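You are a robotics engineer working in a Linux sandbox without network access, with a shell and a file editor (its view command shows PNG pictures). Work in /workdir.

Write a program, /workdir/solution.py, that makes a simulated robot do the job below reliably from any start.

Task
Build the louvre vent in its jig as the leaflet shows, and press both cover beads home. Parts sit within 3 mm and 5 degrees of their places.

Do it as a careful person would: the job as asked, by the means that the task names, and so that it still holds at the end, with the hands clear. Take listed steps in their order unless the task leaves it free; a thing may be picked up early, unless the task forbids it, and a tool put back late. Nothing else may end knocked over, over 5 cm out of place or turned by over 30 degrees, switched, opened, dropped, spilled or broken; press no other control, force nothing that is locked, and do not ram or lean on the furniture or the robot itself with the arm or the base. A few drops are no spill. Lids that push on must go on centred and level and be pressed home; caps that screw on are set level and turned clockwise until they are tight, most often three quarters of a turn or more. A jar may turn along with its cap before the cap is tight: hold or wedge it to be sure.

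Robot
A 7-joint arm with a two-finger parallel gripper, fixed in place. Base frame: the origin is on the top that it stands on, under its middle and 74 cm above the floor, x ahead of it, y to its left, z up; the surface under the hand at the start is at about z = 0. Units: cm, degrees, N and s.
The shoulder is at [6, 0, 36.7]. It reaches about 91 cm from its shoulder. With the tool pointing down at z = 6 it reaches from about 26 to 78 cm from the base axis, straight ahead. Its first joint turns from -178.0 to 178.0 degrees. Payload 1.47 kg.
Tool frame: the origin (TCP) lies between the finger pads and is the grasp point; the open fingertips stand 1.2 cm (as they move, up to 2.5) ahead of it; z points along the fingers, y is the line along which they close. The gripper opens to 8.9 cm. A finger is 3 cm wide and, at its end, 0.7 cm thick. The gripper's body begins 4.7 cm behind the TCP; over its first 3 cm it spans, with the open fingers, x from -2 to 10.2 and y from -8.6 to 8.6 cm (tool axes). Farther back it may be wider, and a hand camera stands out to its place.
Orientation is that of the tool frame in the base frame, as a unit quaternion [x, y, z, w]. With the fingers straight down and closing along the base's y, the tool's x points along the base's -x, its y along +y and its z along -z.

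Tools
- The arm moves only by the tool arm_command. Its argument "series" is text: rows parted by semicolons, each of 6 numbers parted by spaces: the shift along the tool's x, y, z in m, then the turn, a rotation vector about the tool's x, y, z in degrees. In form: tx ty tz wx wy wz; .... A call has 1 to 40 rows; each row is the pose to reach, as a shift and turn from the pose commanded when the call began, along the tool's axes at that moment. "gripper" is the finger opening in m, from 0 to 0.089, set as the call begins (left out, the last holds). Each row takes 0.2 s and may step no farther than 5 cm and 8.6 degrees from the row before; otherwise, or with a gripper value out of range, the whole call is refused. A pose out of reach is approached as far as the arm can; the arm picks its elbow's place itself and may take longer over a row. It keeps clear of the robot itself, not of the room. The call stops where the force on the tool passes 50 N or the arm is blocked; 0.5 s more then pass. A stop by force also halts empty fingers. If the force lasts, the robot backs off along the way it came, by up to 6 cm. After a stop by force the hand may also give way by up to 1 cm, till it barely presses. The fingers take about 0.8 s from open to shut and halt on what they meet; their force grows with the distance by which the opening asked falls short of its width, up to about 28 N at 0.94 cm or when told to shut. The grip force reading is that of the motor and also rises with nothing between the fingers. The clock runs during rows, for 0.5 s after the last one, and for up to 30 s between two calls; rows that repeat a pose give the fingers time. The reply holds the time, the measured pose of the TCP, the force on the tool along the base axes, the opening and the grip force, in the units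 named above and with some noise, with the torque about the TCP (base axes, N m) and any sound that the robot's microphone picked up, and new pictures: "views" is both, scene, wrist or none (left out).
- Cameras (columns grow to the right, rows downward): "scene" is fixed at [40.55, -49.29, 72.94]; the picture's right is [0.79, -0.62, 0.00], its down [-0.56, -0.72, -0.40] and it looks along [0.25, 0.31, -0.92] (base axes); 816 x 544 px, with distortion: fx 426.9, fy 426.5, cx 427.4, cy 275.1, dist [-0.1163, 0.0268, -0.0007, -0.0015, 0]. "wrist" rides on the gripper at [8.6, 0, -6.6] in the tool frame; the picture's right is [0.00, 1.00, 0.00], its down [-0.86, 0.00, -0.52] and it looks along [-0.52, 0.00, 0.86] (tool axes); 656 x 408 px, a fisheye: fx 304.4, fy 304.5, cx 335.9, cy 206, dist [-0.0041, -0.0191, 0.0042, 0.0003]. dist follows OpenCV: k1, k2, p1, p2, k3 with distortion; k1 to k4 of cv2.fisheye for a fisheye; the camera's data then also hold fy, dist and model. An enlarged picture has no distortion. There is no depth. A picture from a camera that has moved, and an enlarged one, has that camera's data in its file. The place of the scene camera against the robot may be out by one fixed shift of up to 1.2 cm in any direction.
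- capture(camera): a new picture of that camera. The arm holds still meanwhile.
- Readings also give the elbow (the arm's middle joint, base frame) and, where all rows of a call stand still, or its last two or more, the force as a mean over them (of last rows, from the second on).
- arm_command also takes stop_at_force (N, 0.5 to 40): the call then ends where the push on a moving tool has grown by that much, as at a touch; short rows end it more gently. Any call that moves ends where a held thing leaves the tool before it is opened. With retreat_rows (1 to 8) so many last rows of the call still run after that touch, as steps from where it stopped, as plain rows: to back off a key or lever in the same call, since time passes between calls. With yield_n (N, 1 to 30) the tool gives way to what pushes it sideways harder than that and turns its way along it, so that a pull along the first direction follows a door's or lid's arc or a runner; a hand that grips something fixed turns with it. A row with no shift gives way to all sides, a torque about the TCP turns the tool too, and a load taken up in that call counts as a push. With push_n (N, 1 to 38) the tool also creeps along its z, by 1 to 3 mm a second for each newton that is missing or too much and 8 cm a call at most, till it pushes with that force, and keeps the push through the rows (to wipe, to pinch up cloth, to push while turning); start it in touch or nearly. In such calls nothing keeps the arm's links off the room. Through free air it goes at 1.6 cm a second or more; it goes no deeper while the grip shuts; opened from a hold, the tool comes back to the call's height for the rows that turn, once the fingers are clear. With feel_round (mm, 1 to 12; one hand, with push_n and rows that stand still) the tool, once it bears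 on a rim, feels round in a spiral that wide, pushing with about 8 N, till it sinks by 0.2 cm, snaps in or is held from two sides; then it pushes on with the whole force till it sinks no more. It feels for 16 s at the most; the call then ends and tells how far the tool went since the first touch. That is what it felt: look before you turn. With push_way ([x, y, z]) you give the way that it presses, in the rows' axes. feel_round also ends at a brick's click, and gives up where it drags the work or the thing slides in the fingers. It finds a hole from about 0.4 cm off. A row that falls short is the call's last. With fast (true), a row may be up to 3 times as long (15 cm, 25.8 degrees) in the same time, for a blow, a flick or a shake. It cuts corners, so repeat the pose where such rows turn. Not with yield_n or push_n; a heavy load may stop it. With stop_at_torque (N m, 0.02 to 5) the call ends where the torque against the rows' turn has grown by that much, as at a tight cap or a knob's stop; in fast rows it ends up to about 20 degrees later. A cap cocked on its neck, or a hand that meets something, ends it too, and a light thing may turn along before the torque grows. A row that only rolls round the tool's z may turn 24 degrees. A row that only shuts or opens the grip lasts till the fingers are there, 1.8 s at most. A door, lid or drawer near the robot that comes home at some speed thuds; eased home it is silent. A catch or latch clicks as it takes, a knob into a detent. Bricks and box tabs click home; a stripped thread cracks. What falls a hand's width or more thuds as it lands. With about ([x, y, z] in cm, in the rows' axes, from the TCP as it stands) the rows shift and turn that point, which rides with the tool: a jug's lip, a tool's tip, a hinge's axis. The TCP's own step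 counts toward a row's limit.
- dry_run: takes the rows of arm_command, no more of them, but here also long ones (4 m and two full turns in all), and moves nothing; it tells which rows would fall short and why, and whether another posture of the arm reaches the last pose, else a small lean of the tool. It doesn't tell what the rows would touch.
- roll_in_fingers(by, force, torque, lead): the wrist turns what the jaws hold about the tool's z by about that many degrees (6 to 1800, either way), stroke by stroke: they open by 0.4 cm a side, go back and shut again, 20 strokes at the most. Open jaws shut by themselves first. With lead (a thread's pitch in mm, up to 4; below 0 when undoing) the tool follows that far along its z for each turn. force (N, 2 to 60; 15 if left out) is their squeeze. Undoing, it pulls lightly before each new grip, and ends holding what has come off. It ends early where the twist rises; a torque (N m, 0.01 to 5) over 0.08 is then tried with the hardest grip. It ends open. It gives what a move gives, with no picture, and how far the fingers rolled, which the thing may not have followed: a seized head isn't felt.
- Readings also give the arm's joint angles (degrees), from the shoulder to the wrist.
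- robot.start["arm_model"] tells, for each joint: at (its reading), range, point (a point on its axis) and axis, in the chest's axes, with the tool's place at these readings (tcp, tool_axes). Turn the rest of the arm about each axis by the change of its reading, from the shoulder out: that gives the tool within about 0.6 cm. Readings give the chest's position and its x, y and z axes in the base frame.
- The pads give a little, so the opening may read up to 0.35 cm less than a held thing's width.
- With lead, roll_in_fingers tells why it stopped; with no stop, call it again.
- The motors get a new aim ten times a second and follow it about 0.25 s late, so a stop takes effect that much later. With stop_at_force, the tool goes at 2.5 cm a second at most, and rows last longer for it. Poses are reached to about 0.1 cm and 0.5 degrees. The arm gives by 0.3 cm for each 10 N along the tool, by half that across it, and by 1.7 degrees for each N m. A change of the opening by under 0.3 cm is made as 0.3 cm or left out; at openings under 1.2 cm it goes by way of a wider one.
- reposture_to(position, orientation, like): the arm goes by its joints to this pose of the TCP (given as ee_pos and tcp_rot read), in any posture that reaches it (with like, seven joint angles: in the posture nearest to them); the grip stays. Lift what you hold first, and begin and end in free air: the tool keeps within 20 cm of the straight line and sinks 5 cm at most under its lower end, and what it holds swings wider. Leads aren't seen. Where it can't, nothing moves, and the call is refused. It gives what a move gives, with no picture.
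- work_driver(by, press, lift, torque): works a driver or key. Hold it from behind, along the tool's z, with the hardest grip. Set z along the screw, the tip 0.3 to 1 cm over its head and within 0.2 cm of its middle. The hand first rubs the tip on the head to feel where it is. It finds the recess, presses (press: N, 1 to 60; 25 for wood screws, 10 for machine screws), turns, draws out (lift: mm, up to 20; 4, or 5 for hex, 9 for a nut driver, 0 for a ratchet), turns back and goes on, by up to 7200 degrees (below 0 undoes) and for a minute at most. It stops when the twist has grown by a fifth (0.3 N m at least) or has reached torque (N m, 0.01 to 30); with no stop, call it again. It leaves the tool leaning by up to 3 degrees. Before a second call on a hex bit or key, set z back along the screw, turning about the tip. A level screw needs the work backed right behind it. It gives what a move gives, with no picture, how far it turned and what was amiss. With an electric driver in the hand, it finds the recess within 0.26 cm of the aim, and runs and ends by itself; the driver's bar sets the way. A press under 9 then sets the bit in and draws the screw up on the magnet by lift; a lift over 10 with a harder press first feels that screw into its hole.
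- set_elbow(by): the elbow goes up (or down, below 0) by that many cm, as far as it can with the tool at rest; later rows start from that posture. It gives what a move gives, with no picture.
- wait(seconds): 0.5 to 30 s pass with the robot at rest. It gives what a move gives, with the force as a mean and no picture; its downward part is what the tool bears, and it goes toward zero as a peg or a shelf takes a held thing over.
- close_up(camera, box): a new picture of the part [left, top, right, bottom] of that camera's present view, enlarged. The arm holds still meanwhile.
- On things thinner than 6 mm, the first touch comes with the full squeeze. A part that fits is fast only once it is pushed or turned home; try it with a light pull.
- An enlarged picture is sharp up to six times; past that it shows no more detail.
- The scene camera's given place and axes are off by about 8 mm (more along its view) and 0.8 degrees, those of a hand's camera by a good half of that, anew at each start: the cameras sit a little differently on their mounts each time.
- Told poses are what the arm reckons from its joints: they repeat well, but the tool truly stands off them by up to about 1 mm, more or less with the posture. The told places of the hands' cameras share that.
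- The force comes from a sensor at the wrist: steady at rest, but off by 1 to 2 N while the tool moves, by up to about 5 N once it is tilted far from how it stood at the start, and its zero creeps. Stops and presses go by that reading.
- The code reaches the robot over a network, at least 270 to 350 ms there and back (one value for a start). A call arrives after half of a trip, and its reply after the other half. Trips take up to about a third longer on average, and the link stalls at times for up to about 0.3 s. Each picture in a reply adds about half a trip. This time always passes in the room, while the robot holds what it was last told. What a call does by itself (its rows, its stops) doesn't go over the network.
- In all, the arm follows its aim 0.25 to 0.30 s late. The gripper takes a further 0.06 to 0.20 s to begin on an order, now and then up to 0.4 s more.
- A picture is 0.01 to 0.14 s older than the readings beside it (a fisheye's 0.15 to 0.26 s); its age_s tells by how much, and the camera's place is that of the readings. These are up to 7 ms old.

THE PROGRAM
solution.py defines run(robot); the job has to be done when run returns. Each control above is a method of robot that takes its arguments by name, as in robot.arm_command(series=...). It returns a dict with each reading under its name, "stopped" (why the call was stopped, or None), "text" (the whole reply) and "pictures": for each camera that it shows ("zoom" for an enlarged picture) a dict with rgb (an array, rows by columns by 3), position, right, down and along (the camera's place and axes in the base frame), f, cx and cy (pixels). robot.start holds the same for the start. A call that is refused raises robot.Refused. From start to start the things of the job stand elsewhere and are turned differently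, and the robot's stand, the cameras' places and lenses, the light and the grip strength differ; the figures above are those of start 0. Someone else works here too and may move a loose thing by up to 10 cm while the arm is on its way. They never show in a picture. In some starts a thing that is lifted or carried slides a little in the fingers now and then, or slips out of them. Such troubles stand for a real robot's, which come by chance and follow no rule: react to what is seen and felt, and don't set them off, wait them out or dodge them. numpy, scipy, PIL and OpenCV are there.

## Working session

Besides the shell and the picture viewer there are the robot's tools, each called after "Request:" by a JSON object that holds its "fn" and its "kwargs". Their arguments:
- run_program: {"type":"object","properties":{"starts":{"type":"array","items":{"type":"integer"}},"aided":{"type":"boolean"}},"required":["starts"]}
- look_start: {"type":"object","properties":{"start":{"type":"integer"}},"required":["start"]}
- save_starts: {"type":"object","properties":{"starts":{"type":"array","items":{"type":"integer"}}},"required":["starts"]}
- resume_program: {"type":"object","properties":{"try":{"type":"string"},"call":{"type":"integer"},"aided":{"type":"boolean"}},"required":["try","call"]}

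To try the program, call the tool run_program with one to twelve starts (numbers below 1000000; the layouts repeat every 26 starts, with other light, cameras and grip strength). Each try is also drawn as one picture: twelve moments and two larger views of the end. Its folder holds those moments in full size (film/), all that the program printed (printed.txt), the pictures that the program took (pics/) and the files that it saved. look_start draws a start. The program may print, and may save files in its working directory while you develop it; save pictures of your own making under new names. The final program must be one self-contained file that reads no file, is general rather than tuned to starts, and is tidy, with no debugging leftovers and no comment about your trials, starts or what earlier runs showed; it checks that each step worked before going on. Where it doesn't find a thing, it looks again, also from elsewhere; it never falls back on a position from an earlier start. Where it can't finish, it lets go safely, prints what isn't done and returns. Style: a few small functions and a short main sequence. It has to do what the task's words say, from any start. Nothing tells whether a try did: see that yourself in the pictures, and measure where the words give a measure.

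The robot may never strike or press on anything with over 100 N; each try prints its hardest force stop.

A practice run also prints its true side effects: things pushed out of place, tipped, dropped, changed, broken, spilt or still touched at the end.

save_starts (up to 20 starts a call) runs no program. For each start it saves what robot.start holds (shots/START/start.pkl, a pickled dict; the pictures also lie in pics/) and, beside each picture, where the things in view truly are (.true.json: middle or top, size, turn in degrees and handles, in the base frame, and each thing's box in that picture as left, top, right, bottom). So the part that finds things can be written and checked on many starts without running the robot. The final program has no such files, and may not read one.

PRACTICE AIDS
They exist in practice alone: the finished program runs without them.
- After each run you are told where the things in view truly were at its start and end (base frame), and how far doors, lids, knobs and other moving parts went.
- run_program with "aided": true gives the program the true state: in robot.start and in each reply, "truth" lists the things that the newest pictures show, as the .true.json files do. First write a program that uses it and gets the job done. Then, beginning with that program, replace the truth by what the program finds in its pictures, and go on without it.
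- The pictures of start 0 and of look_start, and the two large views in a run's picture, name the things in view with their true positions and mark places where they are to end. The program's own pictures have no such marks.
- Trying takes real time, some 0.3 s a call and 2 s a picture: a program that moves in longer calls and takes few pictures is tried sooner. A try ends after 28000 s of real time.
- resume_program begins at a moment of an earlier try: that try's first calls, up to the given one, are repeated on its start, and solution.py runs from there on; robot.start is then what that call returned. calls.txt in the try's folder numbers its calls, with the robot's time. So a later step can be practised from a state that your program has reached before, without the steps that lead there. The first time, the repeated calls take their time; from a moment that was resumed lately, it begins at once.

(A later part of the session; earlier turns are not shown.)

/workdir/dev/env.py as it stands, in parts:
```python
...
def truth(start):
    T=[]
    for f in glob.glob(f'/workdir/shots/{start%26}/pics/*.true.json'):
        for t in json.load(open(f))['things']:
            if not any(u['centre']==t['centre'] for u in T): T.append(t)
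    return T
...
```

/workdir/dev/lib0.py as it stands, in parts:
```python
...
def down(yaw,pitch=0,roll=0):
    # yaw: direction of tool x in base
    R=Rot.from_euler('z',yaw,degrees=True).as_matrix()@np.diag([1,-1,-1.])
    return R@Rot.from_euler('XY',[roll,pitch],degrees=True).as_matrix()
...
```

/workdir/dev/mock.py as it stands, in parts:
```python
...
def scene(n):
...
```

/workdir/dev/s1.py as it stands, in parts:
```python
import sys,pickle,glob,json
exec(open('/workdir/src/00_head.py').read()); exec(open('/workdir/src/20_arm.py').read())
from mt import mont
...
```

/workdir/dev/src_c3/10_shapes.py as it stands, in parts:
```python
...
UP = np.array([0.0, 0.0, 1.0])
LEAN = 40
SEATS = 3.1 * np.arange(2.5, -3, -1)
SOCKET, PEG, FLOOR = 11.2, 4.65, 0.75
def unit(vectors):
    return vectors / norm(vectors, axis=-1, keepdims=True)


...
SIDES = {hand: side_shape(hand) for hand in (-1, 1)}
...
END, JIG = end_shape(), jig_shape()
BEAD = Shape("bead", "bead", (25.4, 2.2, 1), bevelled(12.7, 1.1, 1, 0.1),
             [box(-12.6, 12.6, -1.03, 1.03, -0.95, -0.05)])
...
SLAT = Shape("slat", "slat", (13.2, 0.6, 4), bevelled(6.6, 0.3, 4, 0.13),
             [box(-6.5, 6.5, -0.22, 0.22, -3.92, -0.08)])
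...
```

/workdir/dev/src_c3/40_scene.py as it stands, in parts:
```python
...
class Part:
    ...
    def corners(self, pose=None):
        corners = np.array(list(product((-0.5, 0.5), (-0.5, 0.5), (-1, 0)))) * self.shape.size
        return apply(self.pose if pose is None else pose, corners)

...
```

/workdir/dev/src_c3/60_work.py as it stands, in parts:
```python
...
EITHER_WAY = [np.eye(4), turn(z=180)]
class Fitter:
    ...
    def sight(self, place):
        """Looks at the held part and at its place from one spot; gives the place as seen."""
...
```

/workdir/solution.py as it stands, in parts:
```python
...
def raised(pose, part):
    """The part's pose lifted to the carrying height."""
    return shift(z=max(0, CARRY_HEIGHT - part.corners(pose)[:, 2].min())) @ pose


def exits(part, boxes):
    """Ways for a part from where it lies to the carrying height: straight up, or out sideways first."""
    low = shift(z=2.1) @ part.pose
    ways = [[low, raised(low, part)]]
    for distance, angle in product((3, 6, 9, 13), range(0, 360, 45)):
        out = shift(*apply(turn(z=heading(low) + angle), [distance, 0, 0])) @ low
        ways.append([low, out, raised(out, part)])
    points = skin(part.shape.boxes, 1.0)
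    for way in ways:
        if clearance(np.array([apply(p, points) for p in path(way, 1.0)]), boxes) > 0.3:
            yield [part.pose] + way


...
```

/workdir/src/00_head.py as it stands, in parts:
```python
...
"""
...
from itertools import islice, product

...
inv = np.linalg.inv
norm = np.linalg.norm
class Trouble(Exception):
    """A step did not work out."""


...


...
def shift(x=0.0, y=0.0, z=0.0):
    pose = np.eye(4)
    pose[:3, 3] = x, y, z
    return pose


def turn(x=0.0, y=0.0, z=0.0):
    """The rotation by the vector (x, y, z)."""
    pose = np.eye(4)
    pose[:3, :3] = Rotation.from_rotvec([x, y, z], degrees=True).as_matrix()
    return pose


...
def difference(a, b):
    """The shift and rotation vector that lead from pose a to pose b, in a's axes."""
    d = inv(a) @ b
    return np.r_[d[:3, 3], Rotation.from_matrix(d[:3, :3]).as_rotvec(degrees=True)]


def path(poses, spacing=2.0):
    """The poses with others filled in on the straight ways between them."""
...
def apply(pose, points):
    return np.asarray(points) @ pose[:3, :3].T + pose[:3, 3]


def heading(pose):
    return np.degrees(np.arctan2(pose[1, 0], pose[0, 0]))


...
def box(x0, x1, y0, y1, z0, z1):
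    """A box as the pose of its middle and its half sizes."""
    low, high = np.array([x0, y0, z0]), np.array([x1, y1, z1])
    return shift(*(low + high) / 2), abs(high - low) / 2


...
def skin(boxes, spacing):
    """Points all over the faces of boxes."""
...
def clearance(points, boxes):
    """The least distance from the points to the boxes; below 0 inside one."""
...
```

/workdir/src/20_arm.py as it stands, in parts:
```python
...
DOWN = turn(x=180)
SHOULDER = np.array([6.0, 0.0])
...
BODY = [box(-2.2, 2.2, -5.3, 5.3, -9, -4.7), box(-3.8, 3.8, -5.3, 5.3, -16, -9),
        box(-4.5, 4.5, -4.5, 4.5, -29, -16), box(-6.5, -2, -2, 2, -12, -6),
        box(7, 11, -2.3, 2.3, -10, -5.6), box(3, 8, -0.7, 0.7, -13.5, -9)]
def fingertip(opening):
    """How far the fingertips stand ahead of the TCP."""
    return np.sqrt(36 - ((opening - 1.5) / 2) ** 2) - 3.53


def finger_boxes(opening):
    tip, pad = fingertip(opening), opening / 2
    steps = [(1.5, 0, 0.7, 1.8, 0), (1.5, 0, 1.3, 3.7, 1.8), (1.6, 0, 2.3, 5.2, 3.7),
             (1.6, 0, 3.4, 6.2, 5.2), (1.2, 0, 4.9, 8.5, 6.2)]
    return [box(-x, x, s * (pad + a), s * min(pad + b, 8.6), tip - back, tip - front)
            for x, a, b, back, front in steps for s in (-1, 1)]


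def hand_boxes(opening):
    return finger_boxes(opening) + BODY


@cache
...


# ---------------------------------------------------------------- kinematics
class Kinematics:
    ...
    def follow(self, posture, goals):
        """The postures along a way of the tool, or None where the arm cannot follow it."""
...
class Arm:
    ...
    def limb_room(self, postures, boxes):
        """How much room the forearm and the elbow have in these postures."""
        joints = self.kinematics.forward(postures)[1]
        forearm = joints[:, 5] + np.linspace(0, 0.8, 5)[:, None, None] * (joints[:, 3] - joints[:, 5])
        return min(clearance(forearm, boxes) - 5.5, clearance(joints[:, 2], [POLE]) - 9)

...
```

```bash
cd /workdir && cp -r src dev/src_c3 && cat > src/50_plan.py <<'EOF'


# ---------------------------------------------------------------- where the parts belong

class Place:
    """A part's place in the vent, and the parts that hold it there.

    `way` lists the part's offsets from the place on its way in: just above it, in the mouth,
    and on down. `aside` leads from the first of these to a spot where both are in sight.
    """

    def __init__(self, pose, mates, way, aside):
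        self.pose, self.mates, self.way, self.aside = pose, mates, way, aside

    def entry(self):
        return [shift(*self.aside) @ self.pose @ self.way[0]] + [self.pose @ step for step in self.way]


def hand_of(side):
    return 1 if side.shape is SIDES[1] else -1


def spanning(sides, x, z):
    """The frame midway between the near and the far side, at (x, z) of theirs."""
    near, far = (apply(side.pose, [x, 0, z]) for side in sides)
    return shift(*(near + far) / 2) @ turn(z=heading(sides[0].pose))


def side_place(jig, side):
    """A side goes in with its left end first, and is led down along the jig's two walls."""
    hand, tilt = hand_of(side), shift(z=-4) @ turn(y=-2) @ shift(z=4)
    way = [shift(0.35, 0.3 * hand, 1.9) @ tilt, shift(0.35, 0.3 * hand, 1.05) @ tilt,
           shift(-0.05, 0.3 * hand, 1.05) @ tilt, shift(-0.05, 0.3 * hand, 0.6),
           shift(-0.02, -0.06 * hand, 0.6), shift(-0.02, -0.04 * hand, -0.03)]
    return Place(jig.pose @ shift(-0.04, -7.12 * hand, 4.8), [jig], way, 4.2 * hand * jig.pose[:3, 1])


def end_place(sides, x):
    return Place(spanning(sides, x, 0) @ turn(z=90), sides, [shift(z=z) for z in (4.3, 3.2, 0)], 0.4 * UP)


def slat_place(sides, x):
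    """Beside the right end there is no room for the fingers, so that slat is let go early."""
    pose = spanning(sides, x, -1.83) @ turn(y=LEAN) @ shift(z=2.1) @ turn(z=90)
    return Place(pose, sides, [shift(z=z) for z in (5, 3.9, 2.8 * (x == SEATS[0]))], 0.4 * UP)


def bead_place(side):
    way = [shift(z=z) for z in (1.05, 0.45, 0.05)]
    return Place(side.pose @ shift(z=1), [side], way, 4.5 * hand_of(side) * side.pose[:3, 1])


# ---------------------------------------------------------------- planning

# For each kind of part: how deep the fingers reach down it, the best place of the grip
# along it (toward the camera), and the places that may be used.
GRIPS = {"side": (1.9, 0, (-6, -3, 0, 3, 6)), "end": (1.9, 1, (-3.5, -1, 1, 3.5)),
         "slat": (1.1, 1, (-4.5, -3, -1, 1, 3, 4.5)), "bead": (0.9, PEG, (-7.5, -PEG, 0, PEG, 7.5))}
CARRY_HEIGHT = 11.5


def face(shape, quarters):
    """The frame of one of a part's four long faces, that face's width and the depth below it."""
    width, depth = shape.size[1:][::(-1) ** quarters]
    return shift(z=-shape.size[2] / 2) @ turn(x=90 * quarters) @ shift(z=depth / 2), width, depth


def upper_face(part):
    """Which of the long faces is up; a bead that leans on its pegs counts as lying on its edge."""
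    return max((0, 1, -1, 2), key=lambda k: (part.pose @ face(part.shape, k)[0])[2, 2] + 0.25 * (k % 2))


def withdrawn(tool, distance):
    """The tool's pose drawn back upward in the plane of its fingers."""
    return shift(*distance * unit(UP - tool[2, 1] * tool[:3, 1])) @ tool


class Hold:
    """A way to hold a part: the tool's pose in its frame, before (`reach`) and after (`grasp`) shutting."""

    def __init__(self, shape, quarters, flip, along, pitch, lean, spin):
        depth, best, _ = GRIPS[shape.name]
        frame, self.width, height = face(shape, quarters)
        depth = min(depth + 0.3 * (quarters % 2), height - 0.1 - 0.1 * bool(quarters))
        depth -= (1.5 if height < 1.5 else 0.5) * abs(np.sin(np.radians(pitch)))
        tip = frame @ turn(z=flip) @ shift(along, 0, -depth)
        tool = DOWN @ turn(y=pitch) @ shift(z=-fingertip(self.width))
        self.reach = spin @ tip @ turn(x=lean) @ tool
        self.grasp = tip @ turn(x=0 if shape is SLAT else lean / 2) @ tool
        self.slack = depth * abs(np.sin(np.radians(lean)))
        self.penalty = abs(along - best) / 4 + (pitch / 25) ** 2 + abs(lean) / 8


def holds(part, pitches, leans, spins):
    choices = product((0, 180), GRIPS[part.name][2], pitches, leans, spins)
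    return [Hold(part.shape, upper_face(part), *choice) for choice in choices]


def raised(pose, part):
    """The part's pose lifted to the carrying height."""
    return shift(z=max(0, CARRY_HEIGHT - part.corners(pose)[:, 2].min())) @ pose


def exits(part, boxes):
    """Ways for a part from where it lies to the carrying height: straight up, or out sideways first."""
    low = shift(z=2.1) @ part.pose
    ways = [[low, raised(low, part)]]
    for distance, angle in product((3, 6, 9, 13), range(0, 360, 45)):
        out = shift(*apply(turn(z=heading(low) + angle), [distance, 0, 0])) @ low
        ways.append([low, out, raised(out, part)])
    points = skin(part.shape.boxes, 1.0)
    for way in ways:
        if clearance(np.array([apply(p, points) for p in path(way, 1.0)]), boxes) > 0.3:
            yield [part.pose] + way


class Plan:
    """How to take a part, and the way on which it is put down again.

    `entries` are the ways to choose from, each a list of the part's poses, with a penalty.
    """

    def __init__(self, arm, scene, part, choices, entries):
        self.arm, self.part, self.boxes = arm, part, scene.boxes(part)
        self.exits = list(islice(exits(part, self.boxes), 4))
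        postures, costs = arm.kinematics.postures([part.pose @ hold.reach for hold in choices])
        costs = costs[:, 0] + [hold.penalty for hold in choices]
        if len(entries) == 1:
            costs += arm.kinematics.postures([entries[0][0][-1] @ hold.grasp for hold in choices])[1][:, 0]
        for k in np.argsort(costs)[:np.isfinite(costs).sum()]:
            self.hold = choices[k]
            if self.can_pick(postures[k]) and self.can_place(entries):
                return
        raise NoWay(f"there is no way to take the {part.name} from where it lies")

    def can_pick(self, postures):
        tool = self.part.pose @ self.hold.reach
        for gap in (0.7, 0.35):
            self.opening = self.hold.width + 2 * (gap + self.hold.slack)
            self.pick_posture = self.passable([tool, withdrawn(tool, 8)], postures, self.opening, 0.2)
            for way in self.exits if self.pick_posture is not None else []:
                self.exit = [pose @ self.hold.reach for pose in way]
                if self.passable(self.exit, [self.pick_posture], self.hold.width, 0.2) is not None:
                    return True
        return False

    def can_place(self, entries):
        grasp, opening = self.hold.grasp, self.hold.width + 0.7
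        entries = [(entry, penalty) for entry, penalty in entries if self.free([entry[-1] @ grasp], opening, 0)]
        if entries:
            postures, costs = self.arm.kinematics.postures([entry[-1] @ grasp for entry, _ in entries])
            costs = costs[:, 0] + [penalty for _, penalty in entries]
            for k in np.argsort(costs)[:np.isfinite(costs).sum()]:
                self.entry = [raised(entries[k][0][0], self.part), *entries[k][0]]
                way = [pose @ grasp for pose in self.entry[::-1]]
                self.place_posture = self.passable([withdrawn(way[0], 8), *way], postures[k], opening, 0)
                if self.place_posture is not None:
                    return True
        return False

    def free(self, poses, opening, margin):
        points = hand_skin(round(opening, 1))
        return all(clearance(apply(pose, points), self.boxes) >= margin for pose in poses)

    def passable(self, way, postures, opening, margin):
        """The arm's posture at the end of a way of the tool, or None if it cannot go that way."""
        if self.free(path(way), opening, margin):
            for posture in postures:
                followed = self.arm.kinematics.follow(posture, path(way))
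                if followed is not None and self.arm.limb_room(followed, self.boxes) > 0.5:
                    return followed[-1]


def plan_to_place(arm, scene, part, place):
    """A plan that takes an upright part straight to its place."""
    if upper_face(part):
        raise NoWay(f"the {part.name} has rolled over")
    leans, spins = (0, -8, 8) if part.shape is SLAT else (0,), EITHER_WAY[:1 if part.name == "side" else 2]
    return Plan(arm, scene, part, holds(part, range(-45, 46, 15), leans, spins), [(place.entry(), 0)])


def perches(scene, part):
    """Where a part may be put down for a new grip: frames at its foot, with x along it."""
    if part.shape is BEAD:
        frames = [scene.jig @ shift(x, 5, 1.1) @ turn(z=90) for x in (-38.5, -36.5, -34.5)]
        frames += [scene.jig @ shift(x, y, 4.8) @ turn(z=90) for x in (-8.8, *SEATS - 0.3) for y in (-3.5, 3.5)]
    else:
        frames = [shift(*SHOULDER) @ turn(z=bearing) @ shift(reach) @ turn(z=yaw)
                  for bearing, reach, yaw in product(range(-100, 101, 20), (32, 42, 52), (0, 90))]
    others = [b for other in scene.parts if other is not part for b in other.boxes()]
    boxes, room = (others, 0.4) if part.shape is BEAD else (scene.boxes(part), 3.5)
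    x, y, _ = part.shape.size / 2
    patch = skin([box(-x, x, -y - room, y + room, 0.2, 1)], 1)
    return [frame @ spin for frame in frames if clearance(apply(frame, patch), boxes) > 0 for spin in EITHER_WAY]


def plan_to_perch(arm, scene, part):
    """A plan that puts a part down within easy reach, a quarter turn nearer to upright.

    It may be let go leaning on an edge, so little that it settles on the face beside it.
    """
    up, entries = upper_face(part), []
    for quarters in (1, -1) if up == 2 else (0,):
        frame, width, depth = face(part.shape, quarters)
        most = min(45, np.degrees(np.arctan2(width, depth)) - 10)
        for perch, tilt in product(perches(scene, part), (0, -most, most, -most / 2, most / 2) if up else (0,)):
            edge = np.copysign(width / 2, tilt)
            pose = perch @ shift(y=-edge) @ turn(x=tilt) @ shift(0, edge, depth) @ inv(frame)
            entries.append(([shift(z=1.5) @ pose, pose], abs(tilt) / 40))
    return Plan(arm, scene, part, holds(part, (-30, -15, 0, 15, 30), range(-24, 25, 8), EITHER_WAY[:1]), entries)
EOF
python3 - <<'EOF'
import re
p='/workdir/src/00_head.py';s=open(p).read()
s=s.replace('from itertools import islice, product','from functools import cache\nfrom itertools import islice, product')
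s=s.replace('''    """A step did not work out."""
''','''    """A step did not work out."""


class NoWay(Trouble):
    """The arm cannot reach a part in the way that is needed."""
''')
open(p,'w').write(s)
p='/workdir/src/20_arm.py';s=open(p).read()
s=s.replace('''    return finger_boxes(opening) + BODY

''','''    return finger_boxes(opening) + BODY


@cache
def hand_skin(opening):
    return np.vstack([skin(finger_boxes(opening), 0.8), skin(BODY, 1.6)])

''')
open(p,'w').write(s)
EOF
python3 --version
cat > dev/p1.py <<'EOF'
from mock import *
ROLL={4:90,8:90,11:90,16:46,17:46,13:180}
def desc(pl):
    G=pl.hold.reach;T=pl.part.pose@G;E=pl.entry[-1]@pl.hold.grasp
    s=f"{pl.part.name[:2]}:{pl.hold.penalty:.1f}"
    if pl.hold.penalty>1: s+=f"(p{np.degrees(np.arcsin(T[2,0])):.0f} l{np.degrees(np.arcsin(T[2,1])):.0f}>{np.degrees(np.arcsin(E[2,1])):.0f})"
    return s+('x' if len(pl.exit)>3 else '')
for n in map(int,sys.argv[1:]):
    r,arm,sc=scene(n);t0=time.time();J=Part(JIG,sc.jig);out=f'{n}:'
    P=lambda name:[p for p in sc.parts if p.name==name]
    for b,t in zip(P('bead'),[t for t in truth(n) if 'bead' in t['name']]):
        if t['tilt']>20:
            c=shift(*t['centre'][:2])@turn(z=t['yaw'])@turn(x=t['tilt'])@shift(z=.5);b.pose=shift(z=t['foot_top_z'][0]-b.corners(c)[:,2].min())@c
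            out+=f" [roll {t['tilt']} foot {t['foot_top_z']}]"
    def do(part,place):
        global out
        for k in range(3):
            try: pl=plan_to_place(arm,sc,part,place);out+=' '+desc(pl);break
            except NoWay:
                t1=time.time()
                try: pl=plan_to_perch(arm,sc,part)
                except NoWay: out+=f' {part.name}:FAIL';break
                e=pl.entry[-1];part.pose=e;k=upper_face(part) if abs(e[2,2])<.5 else 0
                roll=np.degrees(np.arctan2(e[2,1],e[2,2]))
                out+=f' PARK[{desc(pl)} at {difference(sc.jig,e)[:3].round(1)} roll {roll:.0f} {time.time()-t1:.0f}s]'
                F,w,d=face(part.shape,k);m=part.corners().mean(0)
                part.pose=shift(m[0],m[1],part.corners()[:,2].min()+d)@turn(z=heading(e))@inv(F)
        part.pose=place.pose
    for s in P('side'): do(s,side_place(J,s))
    sides=sorted(P('side'),key=lambda s:s.shape is SIDES[-1])
    for e,x in zip(P('end'),(SOCKET,-SOCKET)): do(e,end_place(sides,x))
    for s,x in zip(P('slat'),SEATS): do(s,slat_place(sides,x))
    for b,s in zip(sorted(P('bead'),key=lambda b:b.pose[2,2]),sides): do(b,bead_place(s))
    print(out,f'{time.time()-t0:.0f}s',flush=True)
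EOF
cd dev; (OMP_NUM_THREADS=1 timeout 500 python3 p1.py 24 0 25 9 21 22 23 > /tmp/a.txt 2>&1 & OMP_NUM_THREADS=1 timeout 500 python3 p1.py 4 8 11 16 17 13 > /tmp/b.txt 2>&1; wait); cat /tmp/a.txt /tmp/b.txt
```

```text
Python 3.13.15
Traceback (most recent call last):
  File "/workdir/dev/p1.py", line 29, in <module>
    for s in P('side'): do(s,side_place(J,s))
                        ~~^^^^^^^^^^^^^^^^^^^
  File "/workdir/dev/p1.py", line 18, in do
    try: pl=plan_to_place(arm,sc,part,place);out+=' '+desc(pl);break
            ~~~~~~~~~~~~~^^^^^^^^^^^^^^^^^^^
  File "/workdir/src/50_plan.py", line 176, in plan_to_place
    if upper_face(part):
       ~~~~~~~~~~^^^^^^
  File "/workdir/src/50_plan.py", line 70, in upper_face
    return max((0, 1, -1, 2), key=lambda k: (part.pose @ face(part.shape, k)[0])[2, 2] + 0.25 * (k % 2))
  File "/workdir/src/50_plan.py", line 70, in <lambda>
    return max((0, 1, -1, 2), key=lambda k: (part.pose @ face(part.shape, k)[0])[2, 2] + 0.25 * (k % 2))
                                                         ~~~~^^^^^^^^^^^^^^^
  File "/workdir/src/50_plan.py", line 64, in face
    width, depth = shape.size[1:][::(-1) ** quarters]
                   ~~~~~~~~~~~~~~^^^^^^^^^^^^^^^^^^^^
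TypeError: slice indices must be integers or None or have an __index__ method
Traceback (most recent call last):
  File "/workdir/dev/p1.py", line 29, in <module>
    for s in P('side'): do(s,side_place(J,s))
                        ~~^^^^^^^^^^^^^^^^^^^
  File "/workdir/dev/p1.py", line 18, in do
    try: pl=plan_to_place(arm,sc,part,place);out+=' '+desc(pl);break
            ~~~~~~~~~~~~~^^^^^^^^^^^^^^^^^^^
  File "/workdir/src/50_plan.py", line 176, in plan_to_place
    if upper_face(part):
       ~~~~~~~~~~^^^^^^
  File "/workdir/src/50_plan.py", line 70, in upper_face
    return max((0, 1, -1, 2), key=lambda k: (part.pose @ face(part.shape, k)[0])[2, 2] + 0.25 * (k % 2))
  File "/workdir/src/50_plan.py", line 70, in <lambda>
    return max((0, 1, -1, 2), key=lambda k: (part.pose @ face(part.shape, k)[0])[2, 2] + 0.25 * (k % 2))
                                                         ~~~~^^^^^^^^^^^^^^^
  File "/workdir/src/50_plan.py", line 64, in face
    width, depth = shape.size[1:][::(-1) ** quarters]
                   ~~~~~~~~~~~~~~^^^^^^^^^^^^^^^^^^^^
TypeError: slice indices must be integers or None or have an __index__ method
```

```bash
cd /workdir && sed -i 's/    width, depth = shape.size\[1:\]\[::(-1) \*\* quarters\]/    width, depth = np.roll(shape.size[1:], quarters)/' src/50_plan.py && cd dev; (OMP_NUM_THREADS=1 timeout 500 python3 p1.py 24 0 25 9 21 22 23 > /tmp/a.txt 2>&1 & OMP_NUM_THREADS=1 timeout 500 python3 p1.py 4 8 11 16 17 13 > /tmp/b.txt 2>&1; wait); cat /tmp/a.txt /tmp/b.txt
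```

```text
24: si:0.4 si:1.1(p-15 l0>0) en:0.0 en:0.4 sl:0.0 sl:0.0 sl:0.0 sl:0.0 sl:0.0 sl:0.0 be:0.4 be:0.0 9s
0: si:1.4(p-30 l0>0)x si:1.4(p-30 l0>0) en:0.0 PARK[en:1.0 at [-58.7 -38.    4. ] roll 0 1s] en:0.4 sl:0.0 sl:0.0 sl:0.0 sl:0.0 sl:0.0 sl:0.0 be:0.4 be:0.0 11s
25: si:1.9(p-15 l0>0) si:0.4x PARK[en:2.0(p0 l-16>-8) at [  6.7 -73.4   4. ] roll 0 1s] en:0.0 en:0.0 sl:0.0 sl:0.0 sl:0.0 sl:0.0 sl:0.0 sl:0.4 be:0.0 be:0.0 9s
9: si:0.4 si:0.4 PARK[en:2.9(p30 l-8>-4)x at [-48.7 -20.    4. ] roll 0 2s] en:0.4 en:0.9x sl:0.0 sl:0.0 sl:0.0 sl:0.0 sl:0.0 sl:0.0 be:0.4 be:0.0 13s
21: si:0.4 si:0.4 en:0.0 en:0.0 sl:0.4 sl:0.0 sl:0.5 sl:1.4(p15 l8>40) sl:1.9(p-15 l-8>40) PARK[sl:3.4(p-14 l-24>0) at [ -9.1 -65.2   4. ] roll 0 1s] sl:0.0 be:0.0 be:0.0 11s
22: si:0.4 si:0.0 en:0.0 en:0.0 sl:0.4 sl:0.0 sl:0.5 sl:1.4(p15 l8>40) sl:1.9(p-15 l-8>-40) PARK[sl:3.4(p-14 l-24>0) at [ -3.4 -73.4   4. ] roll 0 1s] sl:0.0 be:0.0 be:0.0 10s
23: si:0.0 si:0.0 en:1.9(p30 l0>0)x en:0.0 sl:0.4 sl:0.0 sl:0.0 sl:0.4 sl:0.4 sl:0.4 PARK[be:2.0(p0 l16>8) at [-8.1 -3.5  5.8] roll 0 0s] be:0.7 PARK[be:3.0(p0 l24>12) at [-34.5   5.    2.1] roll 0 0s] PARK[be:2.4(p-14 l16>8) at [-34.5   5.    2.1] roll 0 1s] PARK[be:2.4(p-14 l16>8) at [-34.5   5.    2.1] roll 0 1s] 12s
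4: [roll 90 foot [0.0, 2.2]] si:0.0 si:0.4 en:0.4 en:0.0 sl:0.0 sl:0.0 sl:0.0 sl:0.0 sl:0.0 sl:0.0 PARK[be:0.0 at [-7.8 -3.5  6.3] roll 45 1s] bead:FAIL be:0.0 14s
8: [roll 90 foot [0.0, 2.2]] si:0.4x si:1.4(p-30 l0>0)x en:0.4 en:0.4 sl:0.0 sl:0.0 sl:0.0 sl:0.0 sl:0.0 sl:0.0 PARK[be:0.0 at [-37.5   5.    2.6] roll 45 1s] be:1.4(p-30 l0>0) be:0.0 9s
11: [roll 90 foot [0.0, 2.2]] si:1.1(p-15 l0>0) si:1.1(p-15 l0>0) en:0.4 en:0.4 sl:0.0 sl:0.0 sl:0.0 sl:0.0 sl:0.0 sl:0.0 PARK[be:0.0 at [6.4 3.5 6.3] roll 45 1s] bead:FAIL be:0.0 30s
16: [roll 46 foot [-0.6, 2.2]] si:0.4 si:0.0 en:0.4 en:0.4 sl:0.0 sl:0.0 sl:0.0 sl:0.0 sl:0.0 sl:0.0 bead:FAIL be:0.0 10s
17: [roll 46 foot [-0.6, 2.2]] si:0.4 si:0.4x en:0.0 en:0.4 sl:0.0 sl:0.0 sl:0.0 sl:0.0 sl:0.0 sl:0.0 bead:FAIL be:0.0 8s
13: [roll 180 foot [0.0, 1.8]] si:1.1(p-15 l0>0)x si:1.4(p-30 l0>0) en:0.4 en:0.4 sl:0.0 sl:0.0 sl:0.0 sl:0.0 sl:0.0 sl:0.0 bead:FAIL be:0.0 13s
```

```bash
cd /workdir && python3 - <<'EOF'
p='/workdir/src/50_plan.py';s=open(p).read()
a=s.index('def perches(');b=s.index('def plan_to_perch')
s=s[:a]+'''def perches(scene, part):
    """Where a part may be put down for a new grip: frames at its foot, with x along it.

    A bead needs room for its pegs: it goes on the vent's two ends, on its two sides or on the rests.
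    """
    x, y, _ = part.shape.size / 2
    if part.shape is BEAD:
        frames = [shift(-0.3, across, 4.8) for across in (-2.5, 0, 2.5)]
        frames += [shift(at, across, 4.8) @ turn(z=90) for at in (-8.8, *SEATS - 0.3) for across in (-4, 4)]
        frames += [shift(at, 5, 1.1) @ turn(z=90) for at in (-38.5, -36.5, -34.5)]
        frames, patch = [scene.jig @ frame for frame in frames], skin([box(-x, x, -2, 2, 0.2, 1)], 1)
    else:
        patch = skin([box(-x - 1, x + 1, -y - 3.5, y + 3.5, 0.2, 1)], 1)
        frames = [shift(*SHOULDER) @ turn(z=bearing) @ shift(reach) @ turn(z=yaw)
                  for bearing, reach, yaw in product(range(-100, 101, 10), (30, 38, 46, 54), (0, 90))]
        frames = [frame for frame in frames if scene.chart.bare(apply(frame, patch))]
    boxes = scene.boxes(part)
    return [frame @ spin for frame in frames for spin in EITHER_WAY
            if norm(frame[:2, 3] - SHOULDER) < 60 and clearance(apply(frame, patch), boxes) > 0]


'''+s[b:]
s=s.replace('''        most = min(45, np.degrees(np.arctan2(width, depth)) - 10)
        for perch, tilt in product(perches(scene, part), (0, -most, most, -most / 2, most / 2) if up else (0,)):
            edge = np.copysign(width / 2, tilt)
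            pose = perch @ shift(y=-edge) @ turn(x=tilt) @ shift(0, edge, depth) @ inv(frame)
            entries.append(([shift(z=1.5) @ pose, pose], abs(tilt) / 40))
''','''        tipping = np.degrees(np.arctan2(width, depth))
        for perch, share in product(perches(scene, part), (-0.75, -0.55, 0.55, 0.75) if up else (0,)):
            edge = np.copysign(width / 2, share)
            pose = perch @ shift(y=-edge) @ turn(x=share * tipping) @ shift(0, edge, depth) @ inv(frame)
            entries.append(([shift(z=1.5) @ pose, pose], abs(share) * 3 + norm(perch - scene.jig) / 40))
''')
s=s.replace('"bead": (0.9, PEG,','"bead": (0.8, PEG,')
s=s.replace('''        depth = min(depth + 0.3 * (quarters % 2), height - 0.1 - 0.1 * bool(quarters))
''','''        depth = min(depth + 0.3 * (quarters % 2), height - 0.22)
''')
s=s.replace('''        self.reach = spin @ tip @ turn(x=lean) @ tool
        self.grasp = tip @ turn(x=0 if shape is SLAT else lean / 2) @ tool
        self.slack = depth * abs(np.sin(np.radians(lean)))
''','''        pivot = 3.4 - depth if shape is SLAT else 0  # a slat tilts in its slot till it lies flat on the pads
        self.reach = spin @ tip @ shift(z=-pivot) @ turn(x=lean) @ shift(z=pivot) @ tool
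        self.grasp = tip @ turn(x=0 if shape is SLAT else lean / 2) @ tool
        self.slack = (depth + pivot) * abs(np.sin(np.radians(lean)))
''')
s=s.replace('''    choices = product((0, 180), GRIPS[part.name][2], pitches, leans, spins)
    return [Hold(part.shape, upper_face(part), *choice) for choice in choices]
''','''    up = upper_face(part)
    places = [along for along in GRIPS[part.name][2] if not (up % 2 and abs(along) == PEG)]
    return [Hold(part.shape, up, *choice) for choice in product((0, 180), places, pitches, leans, spins)]
''')
open(p,'w').write(s)
p='/workdir/dev/p1.py';s=open(p).read()
s=s.replace("t['foot_top_z'][0]-b.corners","0-b.corners")
s=s.replace("r,arm,sc=scene(n);","r,arm,sc=scene(n);sc.chart=type('C',(),{'bare':lambda s,p:True})();")
s=s.replace("zip(P('slat'),SEATS)","zip(P('slat')[::-1],SEATS)")
open(p,'w').write(s)
EOF
cd dev; (OMP_NUM_THREADS=1 timeout 500 python3 p1.py 24 0 25 9 21 22 23 > /tmp/a.txt 2>&1 & OMP_NUM_THREADS=1 timeout 500 python3 p1.py 4 8 11 16 17 13 > /tmp/b.txt 2>&1; wait); cat /tmp/a.txt /tmp/b.txt | sed 's/ sl:0.0//g'
```

```text
24: si:0.4 si:1.1(p-15 l0>0) en:0.0 en:0.4 be:0.4 be:0.0 9s
0: si:1.4(p-30 l0>0)x si:1.4(p-30 l0>0) en:0.0 PARK[en:1.0 at [-26.5   3.9   4. ] roll 0 1s] end:FAIL be:1.1(p-15 l0>0) be:0.0 35s
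25: si:1.9(p-15 l0>0) si:0.4x PARK[en:2.0(p0 l-16>-8) at [  5.8 -23.    4. ] roll 0 1s] en:0.0 en:0.0 sl:0.4 be:0.0 be:0.0 9s
9: si:0.4 si:0.4 PARK[en:2.9(p30 l-8>-4)x at [-27.1   6.2   4. ] roll 0 2s] en:0.4 en:0.9x be:1.4(p-30 l0>0) be:0.0 14s
21: si:0.4 si:0.4 en:0.0 en:0.0 PARK[sl:3.3(p-30 l-8>0) at [ -6.  -18.1   4. ] roll 0 1s] sl:0.4 PARK[sl:2.2(p-15 l-8>0) at [ -6.  -18.1   4. ] roll 0 1s] sl:1.5(p0 l-8>40) sl:0.4 be:0.0 be:0.0 16s
22: si:0.4 si:0.0 en:0.0 en:0.0 PARK[sl:3.3(p-30 l-8>0) at [ -6.  -18.1   4. ] roll 0 1s] sl:0.4 PARK[sl:2.2(p-15 l-8>0) at [ -6.  -18.1   4. ] roll 0 1s] sl:1.5(p0 l-8>40) sl:0.4 be:0.0 be:0.0 17s
23: si:0.0 si:0.0 en:1.9(p30 l0>0)x en:0.0 sl:0.4 sl:0.4 sl:0.4 sl:0.4 PARK[be:2.0(p0 l16>8) at [-1.9 -4.   5.8] roll 0 1s] be:0.0 PARK[be:3.0(p0 l24>12) at [-0.3  2.5  5.8] roll 0 0s] be:0.0 10s
4: [roll 90 foot [0.0, 2.2]] si:0.0 si:0.4 en:0.4 en:0.0 PARK[be:0.7 at [-1.1 -4.   6.3] roll 36 1s] bead:FAIL be:0.0 25s
8: [roll 90 foot [0.0, 2.2]] si:0.4x si:1.4(p-30 l0>0)x en:0.4 en:0.4 PARK[be:0.7 at [ 0.5 -4.   6.3] roll 36 1s] bead:FAIL be:0.0 32s
11: [roll 90 foot [0.0, 2.2]] si:1.1(p-15 l0>0) si:1.1(p-15 l0>0) en:0.4 en:0.4 PARK[be:0.7 at [ 0.5 -4.   6.3] roll 36 0s] be:0.4 be:0.0 8s
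16: [roll 46 foot [-0.6, 2.2]] si:0.4 si:0.0 en:0.4 en:0.4 PARK[be:2.7(p0 l38>46) at [ 3.6 -4.   6.3] roll 36 1s] be:1.1(p-15 l0>0) be:0.0 9s
17: [roll 46 foot [-0.6, 2.2]] si:0.4 si:0.4x en:0.0 en:0.4 PARK[be:2.7(p-0 l-38>-46) at [ 0.5 -4.   6.3] roll 36 1s] be:0.0 be:0.0 7s
13: [roll 180 foot [0.0, 1.8]] si:1.1(p-15 l0>0)x si:1.4(p-30 l0>0) en:0.4 en:0.4 PARK[be:0.7 at [ 0.4 -4.   5.8] roll -108 2s] PARK[be:0.7 at [ 0.5 -4.   6.3] roll -36 0s] be:1.1(p-15 l0>0) be:0.0 12s
```

```bash
cd /workdir && python3 - <<'EOF'
p='/workdir/src/50_plan.py';s=open(p).read()
s=s.replace("skin([box(-x, x, -2, 2, 0.2, 1)], 1)","skin([box(-x, x, -2, 2, 0.2, 10)], 1)")
s=s.replace("skin([box(-x - 1, x + 1, -y - 3.5, y + 3.5, 0.2, 1)], 1)","skin([box(-x - 1, x + 1, -y - 3.5, y + 3.5, 0.2, 14)], 1)")
open(p,'w').write(s)
EOF
cat > dev/p4.py <<'EOF'
from mock import *
n=int(sys.argv[1]);r,arm,sc=scene(n);J=Part(JIG,sc.jig);P=lambda name:[p for p in sc.parts if p.name==name]
for s in P('side'): s.pose=side_place(J,s).pose
sides=sorted(P('side'),key=lambda s:s.shape is SIDES[-1])
for e,x in zip(P('end'),(SOCKET,-SOCKET)): e.pose=end_place(sides,x).pose
for k in (4,5):
    part=P('slat')[k];print('slat',k,part.pose[:3,3],norm(part.pose[:2,3]-SHOULDER))
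    pl=Plan.__new__(Plan);pl.arm,pl.part,pl.boxes=arm,part,sc.boxes(*P('slat')[:k+1]);pl.exits=list(islice(exits(part,pl.boxes),4))
    for c in product((0,180),GRIPS['slat'][2],range(-45,46,15),(0,-8,8)):
        h=Hold(SLAT,0,*c,np.eye(4));q,cost=arm.kinematics.postures([part.pose@h.reach])
        if np.isfinite(cost[0,0]):
            pl.hold=h;ok=pl.can_pick(q[0]);out=''
            if ok:
              for sp in EITHER_WAY:
                pl.hold=Hold(SLAT,0,(c[0]+180*(sp[0,0]<0))%360,*c[1:],sp)
                out+=' '+''.join('Y' if pl.can_place([(slat_place(sides,x).entry(),0)]) else '.' for x in SEATS)
            print(c,round(cost[0,0],1),ok,out,end=' | ')
    print()
EOF
cd dev; OMP_NUM_THREADS=1 python3 p4.py 21 | sed 's/([^|]*False  | //g' | cut -c1-3000; OMP_NUM_THREADS=1 python3 p1.py 0 4 8 | sed 's/ sl:0.0//g'
```

```text
slat 4 [ 80.1 -23.5   4.5] 77.73648700666101
(0, -4.5, 0, -8) 3.3 True  Y..... ...... | (0, -4.5, 15, -8) 0.3 True  Y..... ...... | (0, -4.5, 30, 0) 2.5 True  ...... ...... | (0, -4.5, 30, -8) 0.4 True  ...... ...... | (0, -4.5, 45, 0) 2.2 True  ...... ...... | (0, -4.5, 45, -8) 0.6 True  ...... ...... | (0, -3, 15, -8) 0.7 True  Y..YYY ...YYY | (0, -3, 30, 0) 3.6 True  ...... ...... | (0, -3, 30, -8) 0.4 True  ...... ...... | (0, -3, 45, 0) 2.5 True  ...... ...... | (0, -3, 45, -8) 0.6 True  ...... ...... | (0, -1, 15, -8) 1.4 True  Y..YYY ...YYY | (0, -1, 30, -8) 0.6 True  ...... ...... | (0, -1, 45, 0) 3.8 True  ...... ...... | (0, -1, 45, -8) 0.8 True  ...... ...... | (0, 1, 15, -8) 2.6 True  Y..YYY ...YYY | (0, 1, 30, -8) 1.0 True  ..YYYY ...... | (0, 1, 45, -8) 1.2 True  ...... ...... | (0, 3, 30, -8) 1.7 True  ..YYYY ..YYYY | (0, 3, 45, -8) 1.6 True  ...... ...... | (0, 4.5, 30, -8) 2.4 True  ..YYYY ..YYYY | (0, 4.5, 45, -8) 2.1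 True  ...... ...... | (180, -4.5, -45, 8) 2.0 True  ...... ...... | (180, -4.5, -30, 8) 2.3 True  ...... ...... | (180, -3, -45, 8) 1.6 True  ...... ...... | (180, -3, -30, 8) 1.6 True  ..YYYY ..YYYY | (180, -1, -45, 8) 1.2 True  ...... ...... | (180, -1, -30, 8) 1.0 True  ..YYYY ...... | (180, -1, -15, 8) 2.6 True  Y..YYY ...YYY | (180, 1, -45, 0) 3.8 True  ...... ...... | (180, 1, -45, 8) 0.8 True  ...... ...... | (180, 1, -30, 8) 0.6 True  ...... ...... | (180, 1, -15, 8) 1.4 True  Y..YYY ...YYY | (180, 3, -45, 0) 2.5 True  ...... ...... | (180, 3, -45, 8) 0.6 True  ...... ...... | (180, 3, -30, 0) 3.6 True  ...... ...... | (180, 3, -30, 8) 0.4 True  ...... ...... | (180, 3, -15, 8) 0.7 True  Y..YYY ...... | (180, 4.5, -45, 0) 2.1 True  ...... ...... | (180, 4.5, -45, 8) 0.6 True  ...... ...... | (180, 4.5, -30, 0) 2.4 True  ...... ...... | (180, 4.5, -30, 8) 0.4 True  ...... ...... | (180, 4.5, -15, 8) 0.3 True  Y..... ...... | (180, 4.5, 0, 8) 3.3 True  Y..... ...... | 
slat 5 [ 82.57 -25.97   4.5 ] 80.85976604697152
(0, -4.5, 30, -8) 3.0 True  ...... ...... | (0, -4.5, 45, -8) 3.8 True  ...... ...... | (180, 4.5, -45, 8) 3.8 True  ...... ...... | (180, 4.5, -30, 8) 2.9 True  ...... ...... | 
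0: si:1.4(p-30 l0>0)x si:1.4(p-30 l0>0) en:0.0 PARK[en:1.0 at [ 28.2 -16.    4. ] roll 0 1s] en:0.4 be:1.1(p-15 l0>0) be:0.0 10s
4: [roll 90 foot [0.0, 2.2]] si:0.0 si:0.4 en:0.4 en:0.0 PARK[be:0.7 at [ 6.7 -4.   6.3] roll 36 0s] be:1.1(p-15 l0>0) be:0.0 8s
8: [roll 90 foot [0.0, 2.2]] si:0.4x si:1.4(p-30 l0>0)x en:0.4 en:0.4 PARK[be:0.7 at [ 3.6 -4.   6.3] roll 36 0s] be:1.1(p-15 l0>0) be:0.0 8s
```

```bash
cd /workdir/dev && sed -i 's/range(-45,46,15),(0,-8,8)/(-30,-22,-15,-8,0,8,15,22,30),(-12,-16)/; s/product((0,180),GRIPS/product((0,),GRIPS/' p4.py && OMP_NUM_THREADS=1 python3 p4.py 21 | sed 's/([^|]*False  | //g; s/([^|]*True  \.\.\.\.\.\. \.\.\.\.\.\. | //g; s/True//g' | cut -c1-2500
```

```text
slat 4 [ 80.1 -23.5   4.5] 77.73648700666101
(0, -4.5, -8, -12) 3.4   .Y.YYY .Y.YYY | (0, -4.5, -8, -16) 1.0   .Y.YYY .Y.YYY | (0, -4.5, 0, -12) 0.8   Y..... ...... | (0, -4.5, 0, -16) 0.1   Y..... ...... | (0, -4.5, 8, -12) 0.0   Y..... ...... | (0, -4.5, 8, -16) 0.0   Y..... ...... | (0, -4.5, 15, -12) 0.2   Y..... ...... | (0, -4.5, 15, -16) 0.2   Y..... ...... | (0, -3, -8, -16) 1.7   .Y.YYY .Y.YYY | (0, -3, 0, -12) 1.4   .YYYYY .YYYYY | (0, -3, 0, -16) 0.2   .YYYYY .YYYYY | (0, -3, 8, -12) 0.2   YY.YYY ...YYY | (0, -3, 8, -16) 0.0   YY.YYY ...YYY | (0, -3, 15, -12) 0.1   Y..YYY ...YYY | (0, -3, 15, -16) 0.1   Y..YYY ...YYY | (0, -1, 0, -12) 3.3   .YYYYY .YYYYY | (0, -1, 0, -16) 0.9   .YYYYY .YYYYY | (0, -1, 8, -12) 0.8   YY.YYY .Y.YYY | (0, -1, 8, -16) 0.0   YY.YYY .Y.YYY | (0, -1, 15, -12) 0.2   Y..YYY ...YYY | (0, -1, 15, -16) 0.1   Y..YYY ...YYY | (0, -1, 22, -12) 0.3   ..YYYY ...YYY | (0, -1, 22, -16) 0.3   ..YYYY ...YYY | (0, 1, 0, -16) 1.9   .YYYYY .YYYYY | (0, 1, 8, -12) 1.7   .Y.YYY .Y.YYY | (0, 1, 8, -16) 0.3   .Y.YYY .Y.YYY | (0, 1, 15, -12) 0.7   Y..YYY ...YYY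 | (0, 1, 15, -16) 0.1   Y..YYY ...YYY | (0, 1, 22, -12) 0.3   ..YYYY ..YYYY | (0, 1, 22, -16) 0.3   ..YYYY ..YYYY | (0, 1, 30, -12) 0.4   ..YYYY ...... | (0, 1, 30, -16) 0.4   ..YYYY ...... | (0, 3, 8, -16) 1.1   .Y.YYY .Y.YYY | (0, 3, 15, -12) 1.6   Y..YYY ...YYY | (0, 3, 15, -16) 0.3   Y..YYY ...YYY | (0, 3, 22, -12) 0.9   ..YYYY ..YYYY | (0, 3, 22, -16) 0.2   ..YYYY ..YYYY | (0, 3, 30, -12) 0.6   ..YYYY ..YYYY | (0, 3, 30, -16) 0.4   ..YYYY ..YYYY | (0, 4.5, 8, -16) 2.1   .Y.YYY .Y.YYY | (0, 4.5, 15, -12) 2.7   Y..YYY ...YYY | (0, 4.5, 15, -16) 0.9   Y..YYY ...YYY | (0, 4.5, 22, -12) 1.4   ..YYYY ..YYYY | (0, 4.5, 22, -16) 0.4   ..YYYY ..YYYY | (0, 4.5, 30, -12) 1.0   ..YYYY ..YYYY | (0, 4.5, 30, -16) 0.4   ..YYYY ..YYYY | 
slat 5 [ 82.57 -25.97   4.5 ] 80.85976604697152
(0, -4.5, 0, -16) 3.3   Y..... ...... | (0, -4.5, 8, -16) 0.9   Y..... ...... | (0, -4.5, 15, -12) 1.8   Y..... ...... | (0, -4.5, 15, -16) 0.4   Y..... ...... | (0, -3, 8, -16) 1.6   YY.YYY ...YYY | (0, -3, 15, -12) 2.8   Y..YYY ...YYY | (0, -3, 15, -16) 0.8   Y..YYY ...YYY | (0, -1, 15, -16) 1.6   Y..YYY ...YYY | (0, -1, 22, -12) 3.2   ..YYYY ...YYY | (0, -1, 22, -16) 1.1   ..YYYY ...YYY | (0, 1, 15, -16) 3.3   Y..YYY ...YYY | (0, 1, 22, -16) 1.8   ..YYYY ..YYYY | (0, 1, 30, -16) 1.5   ..YYYY ...... | (0, 3, 30, -16) 2.4   ..YYYY ..YYYY | 
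```

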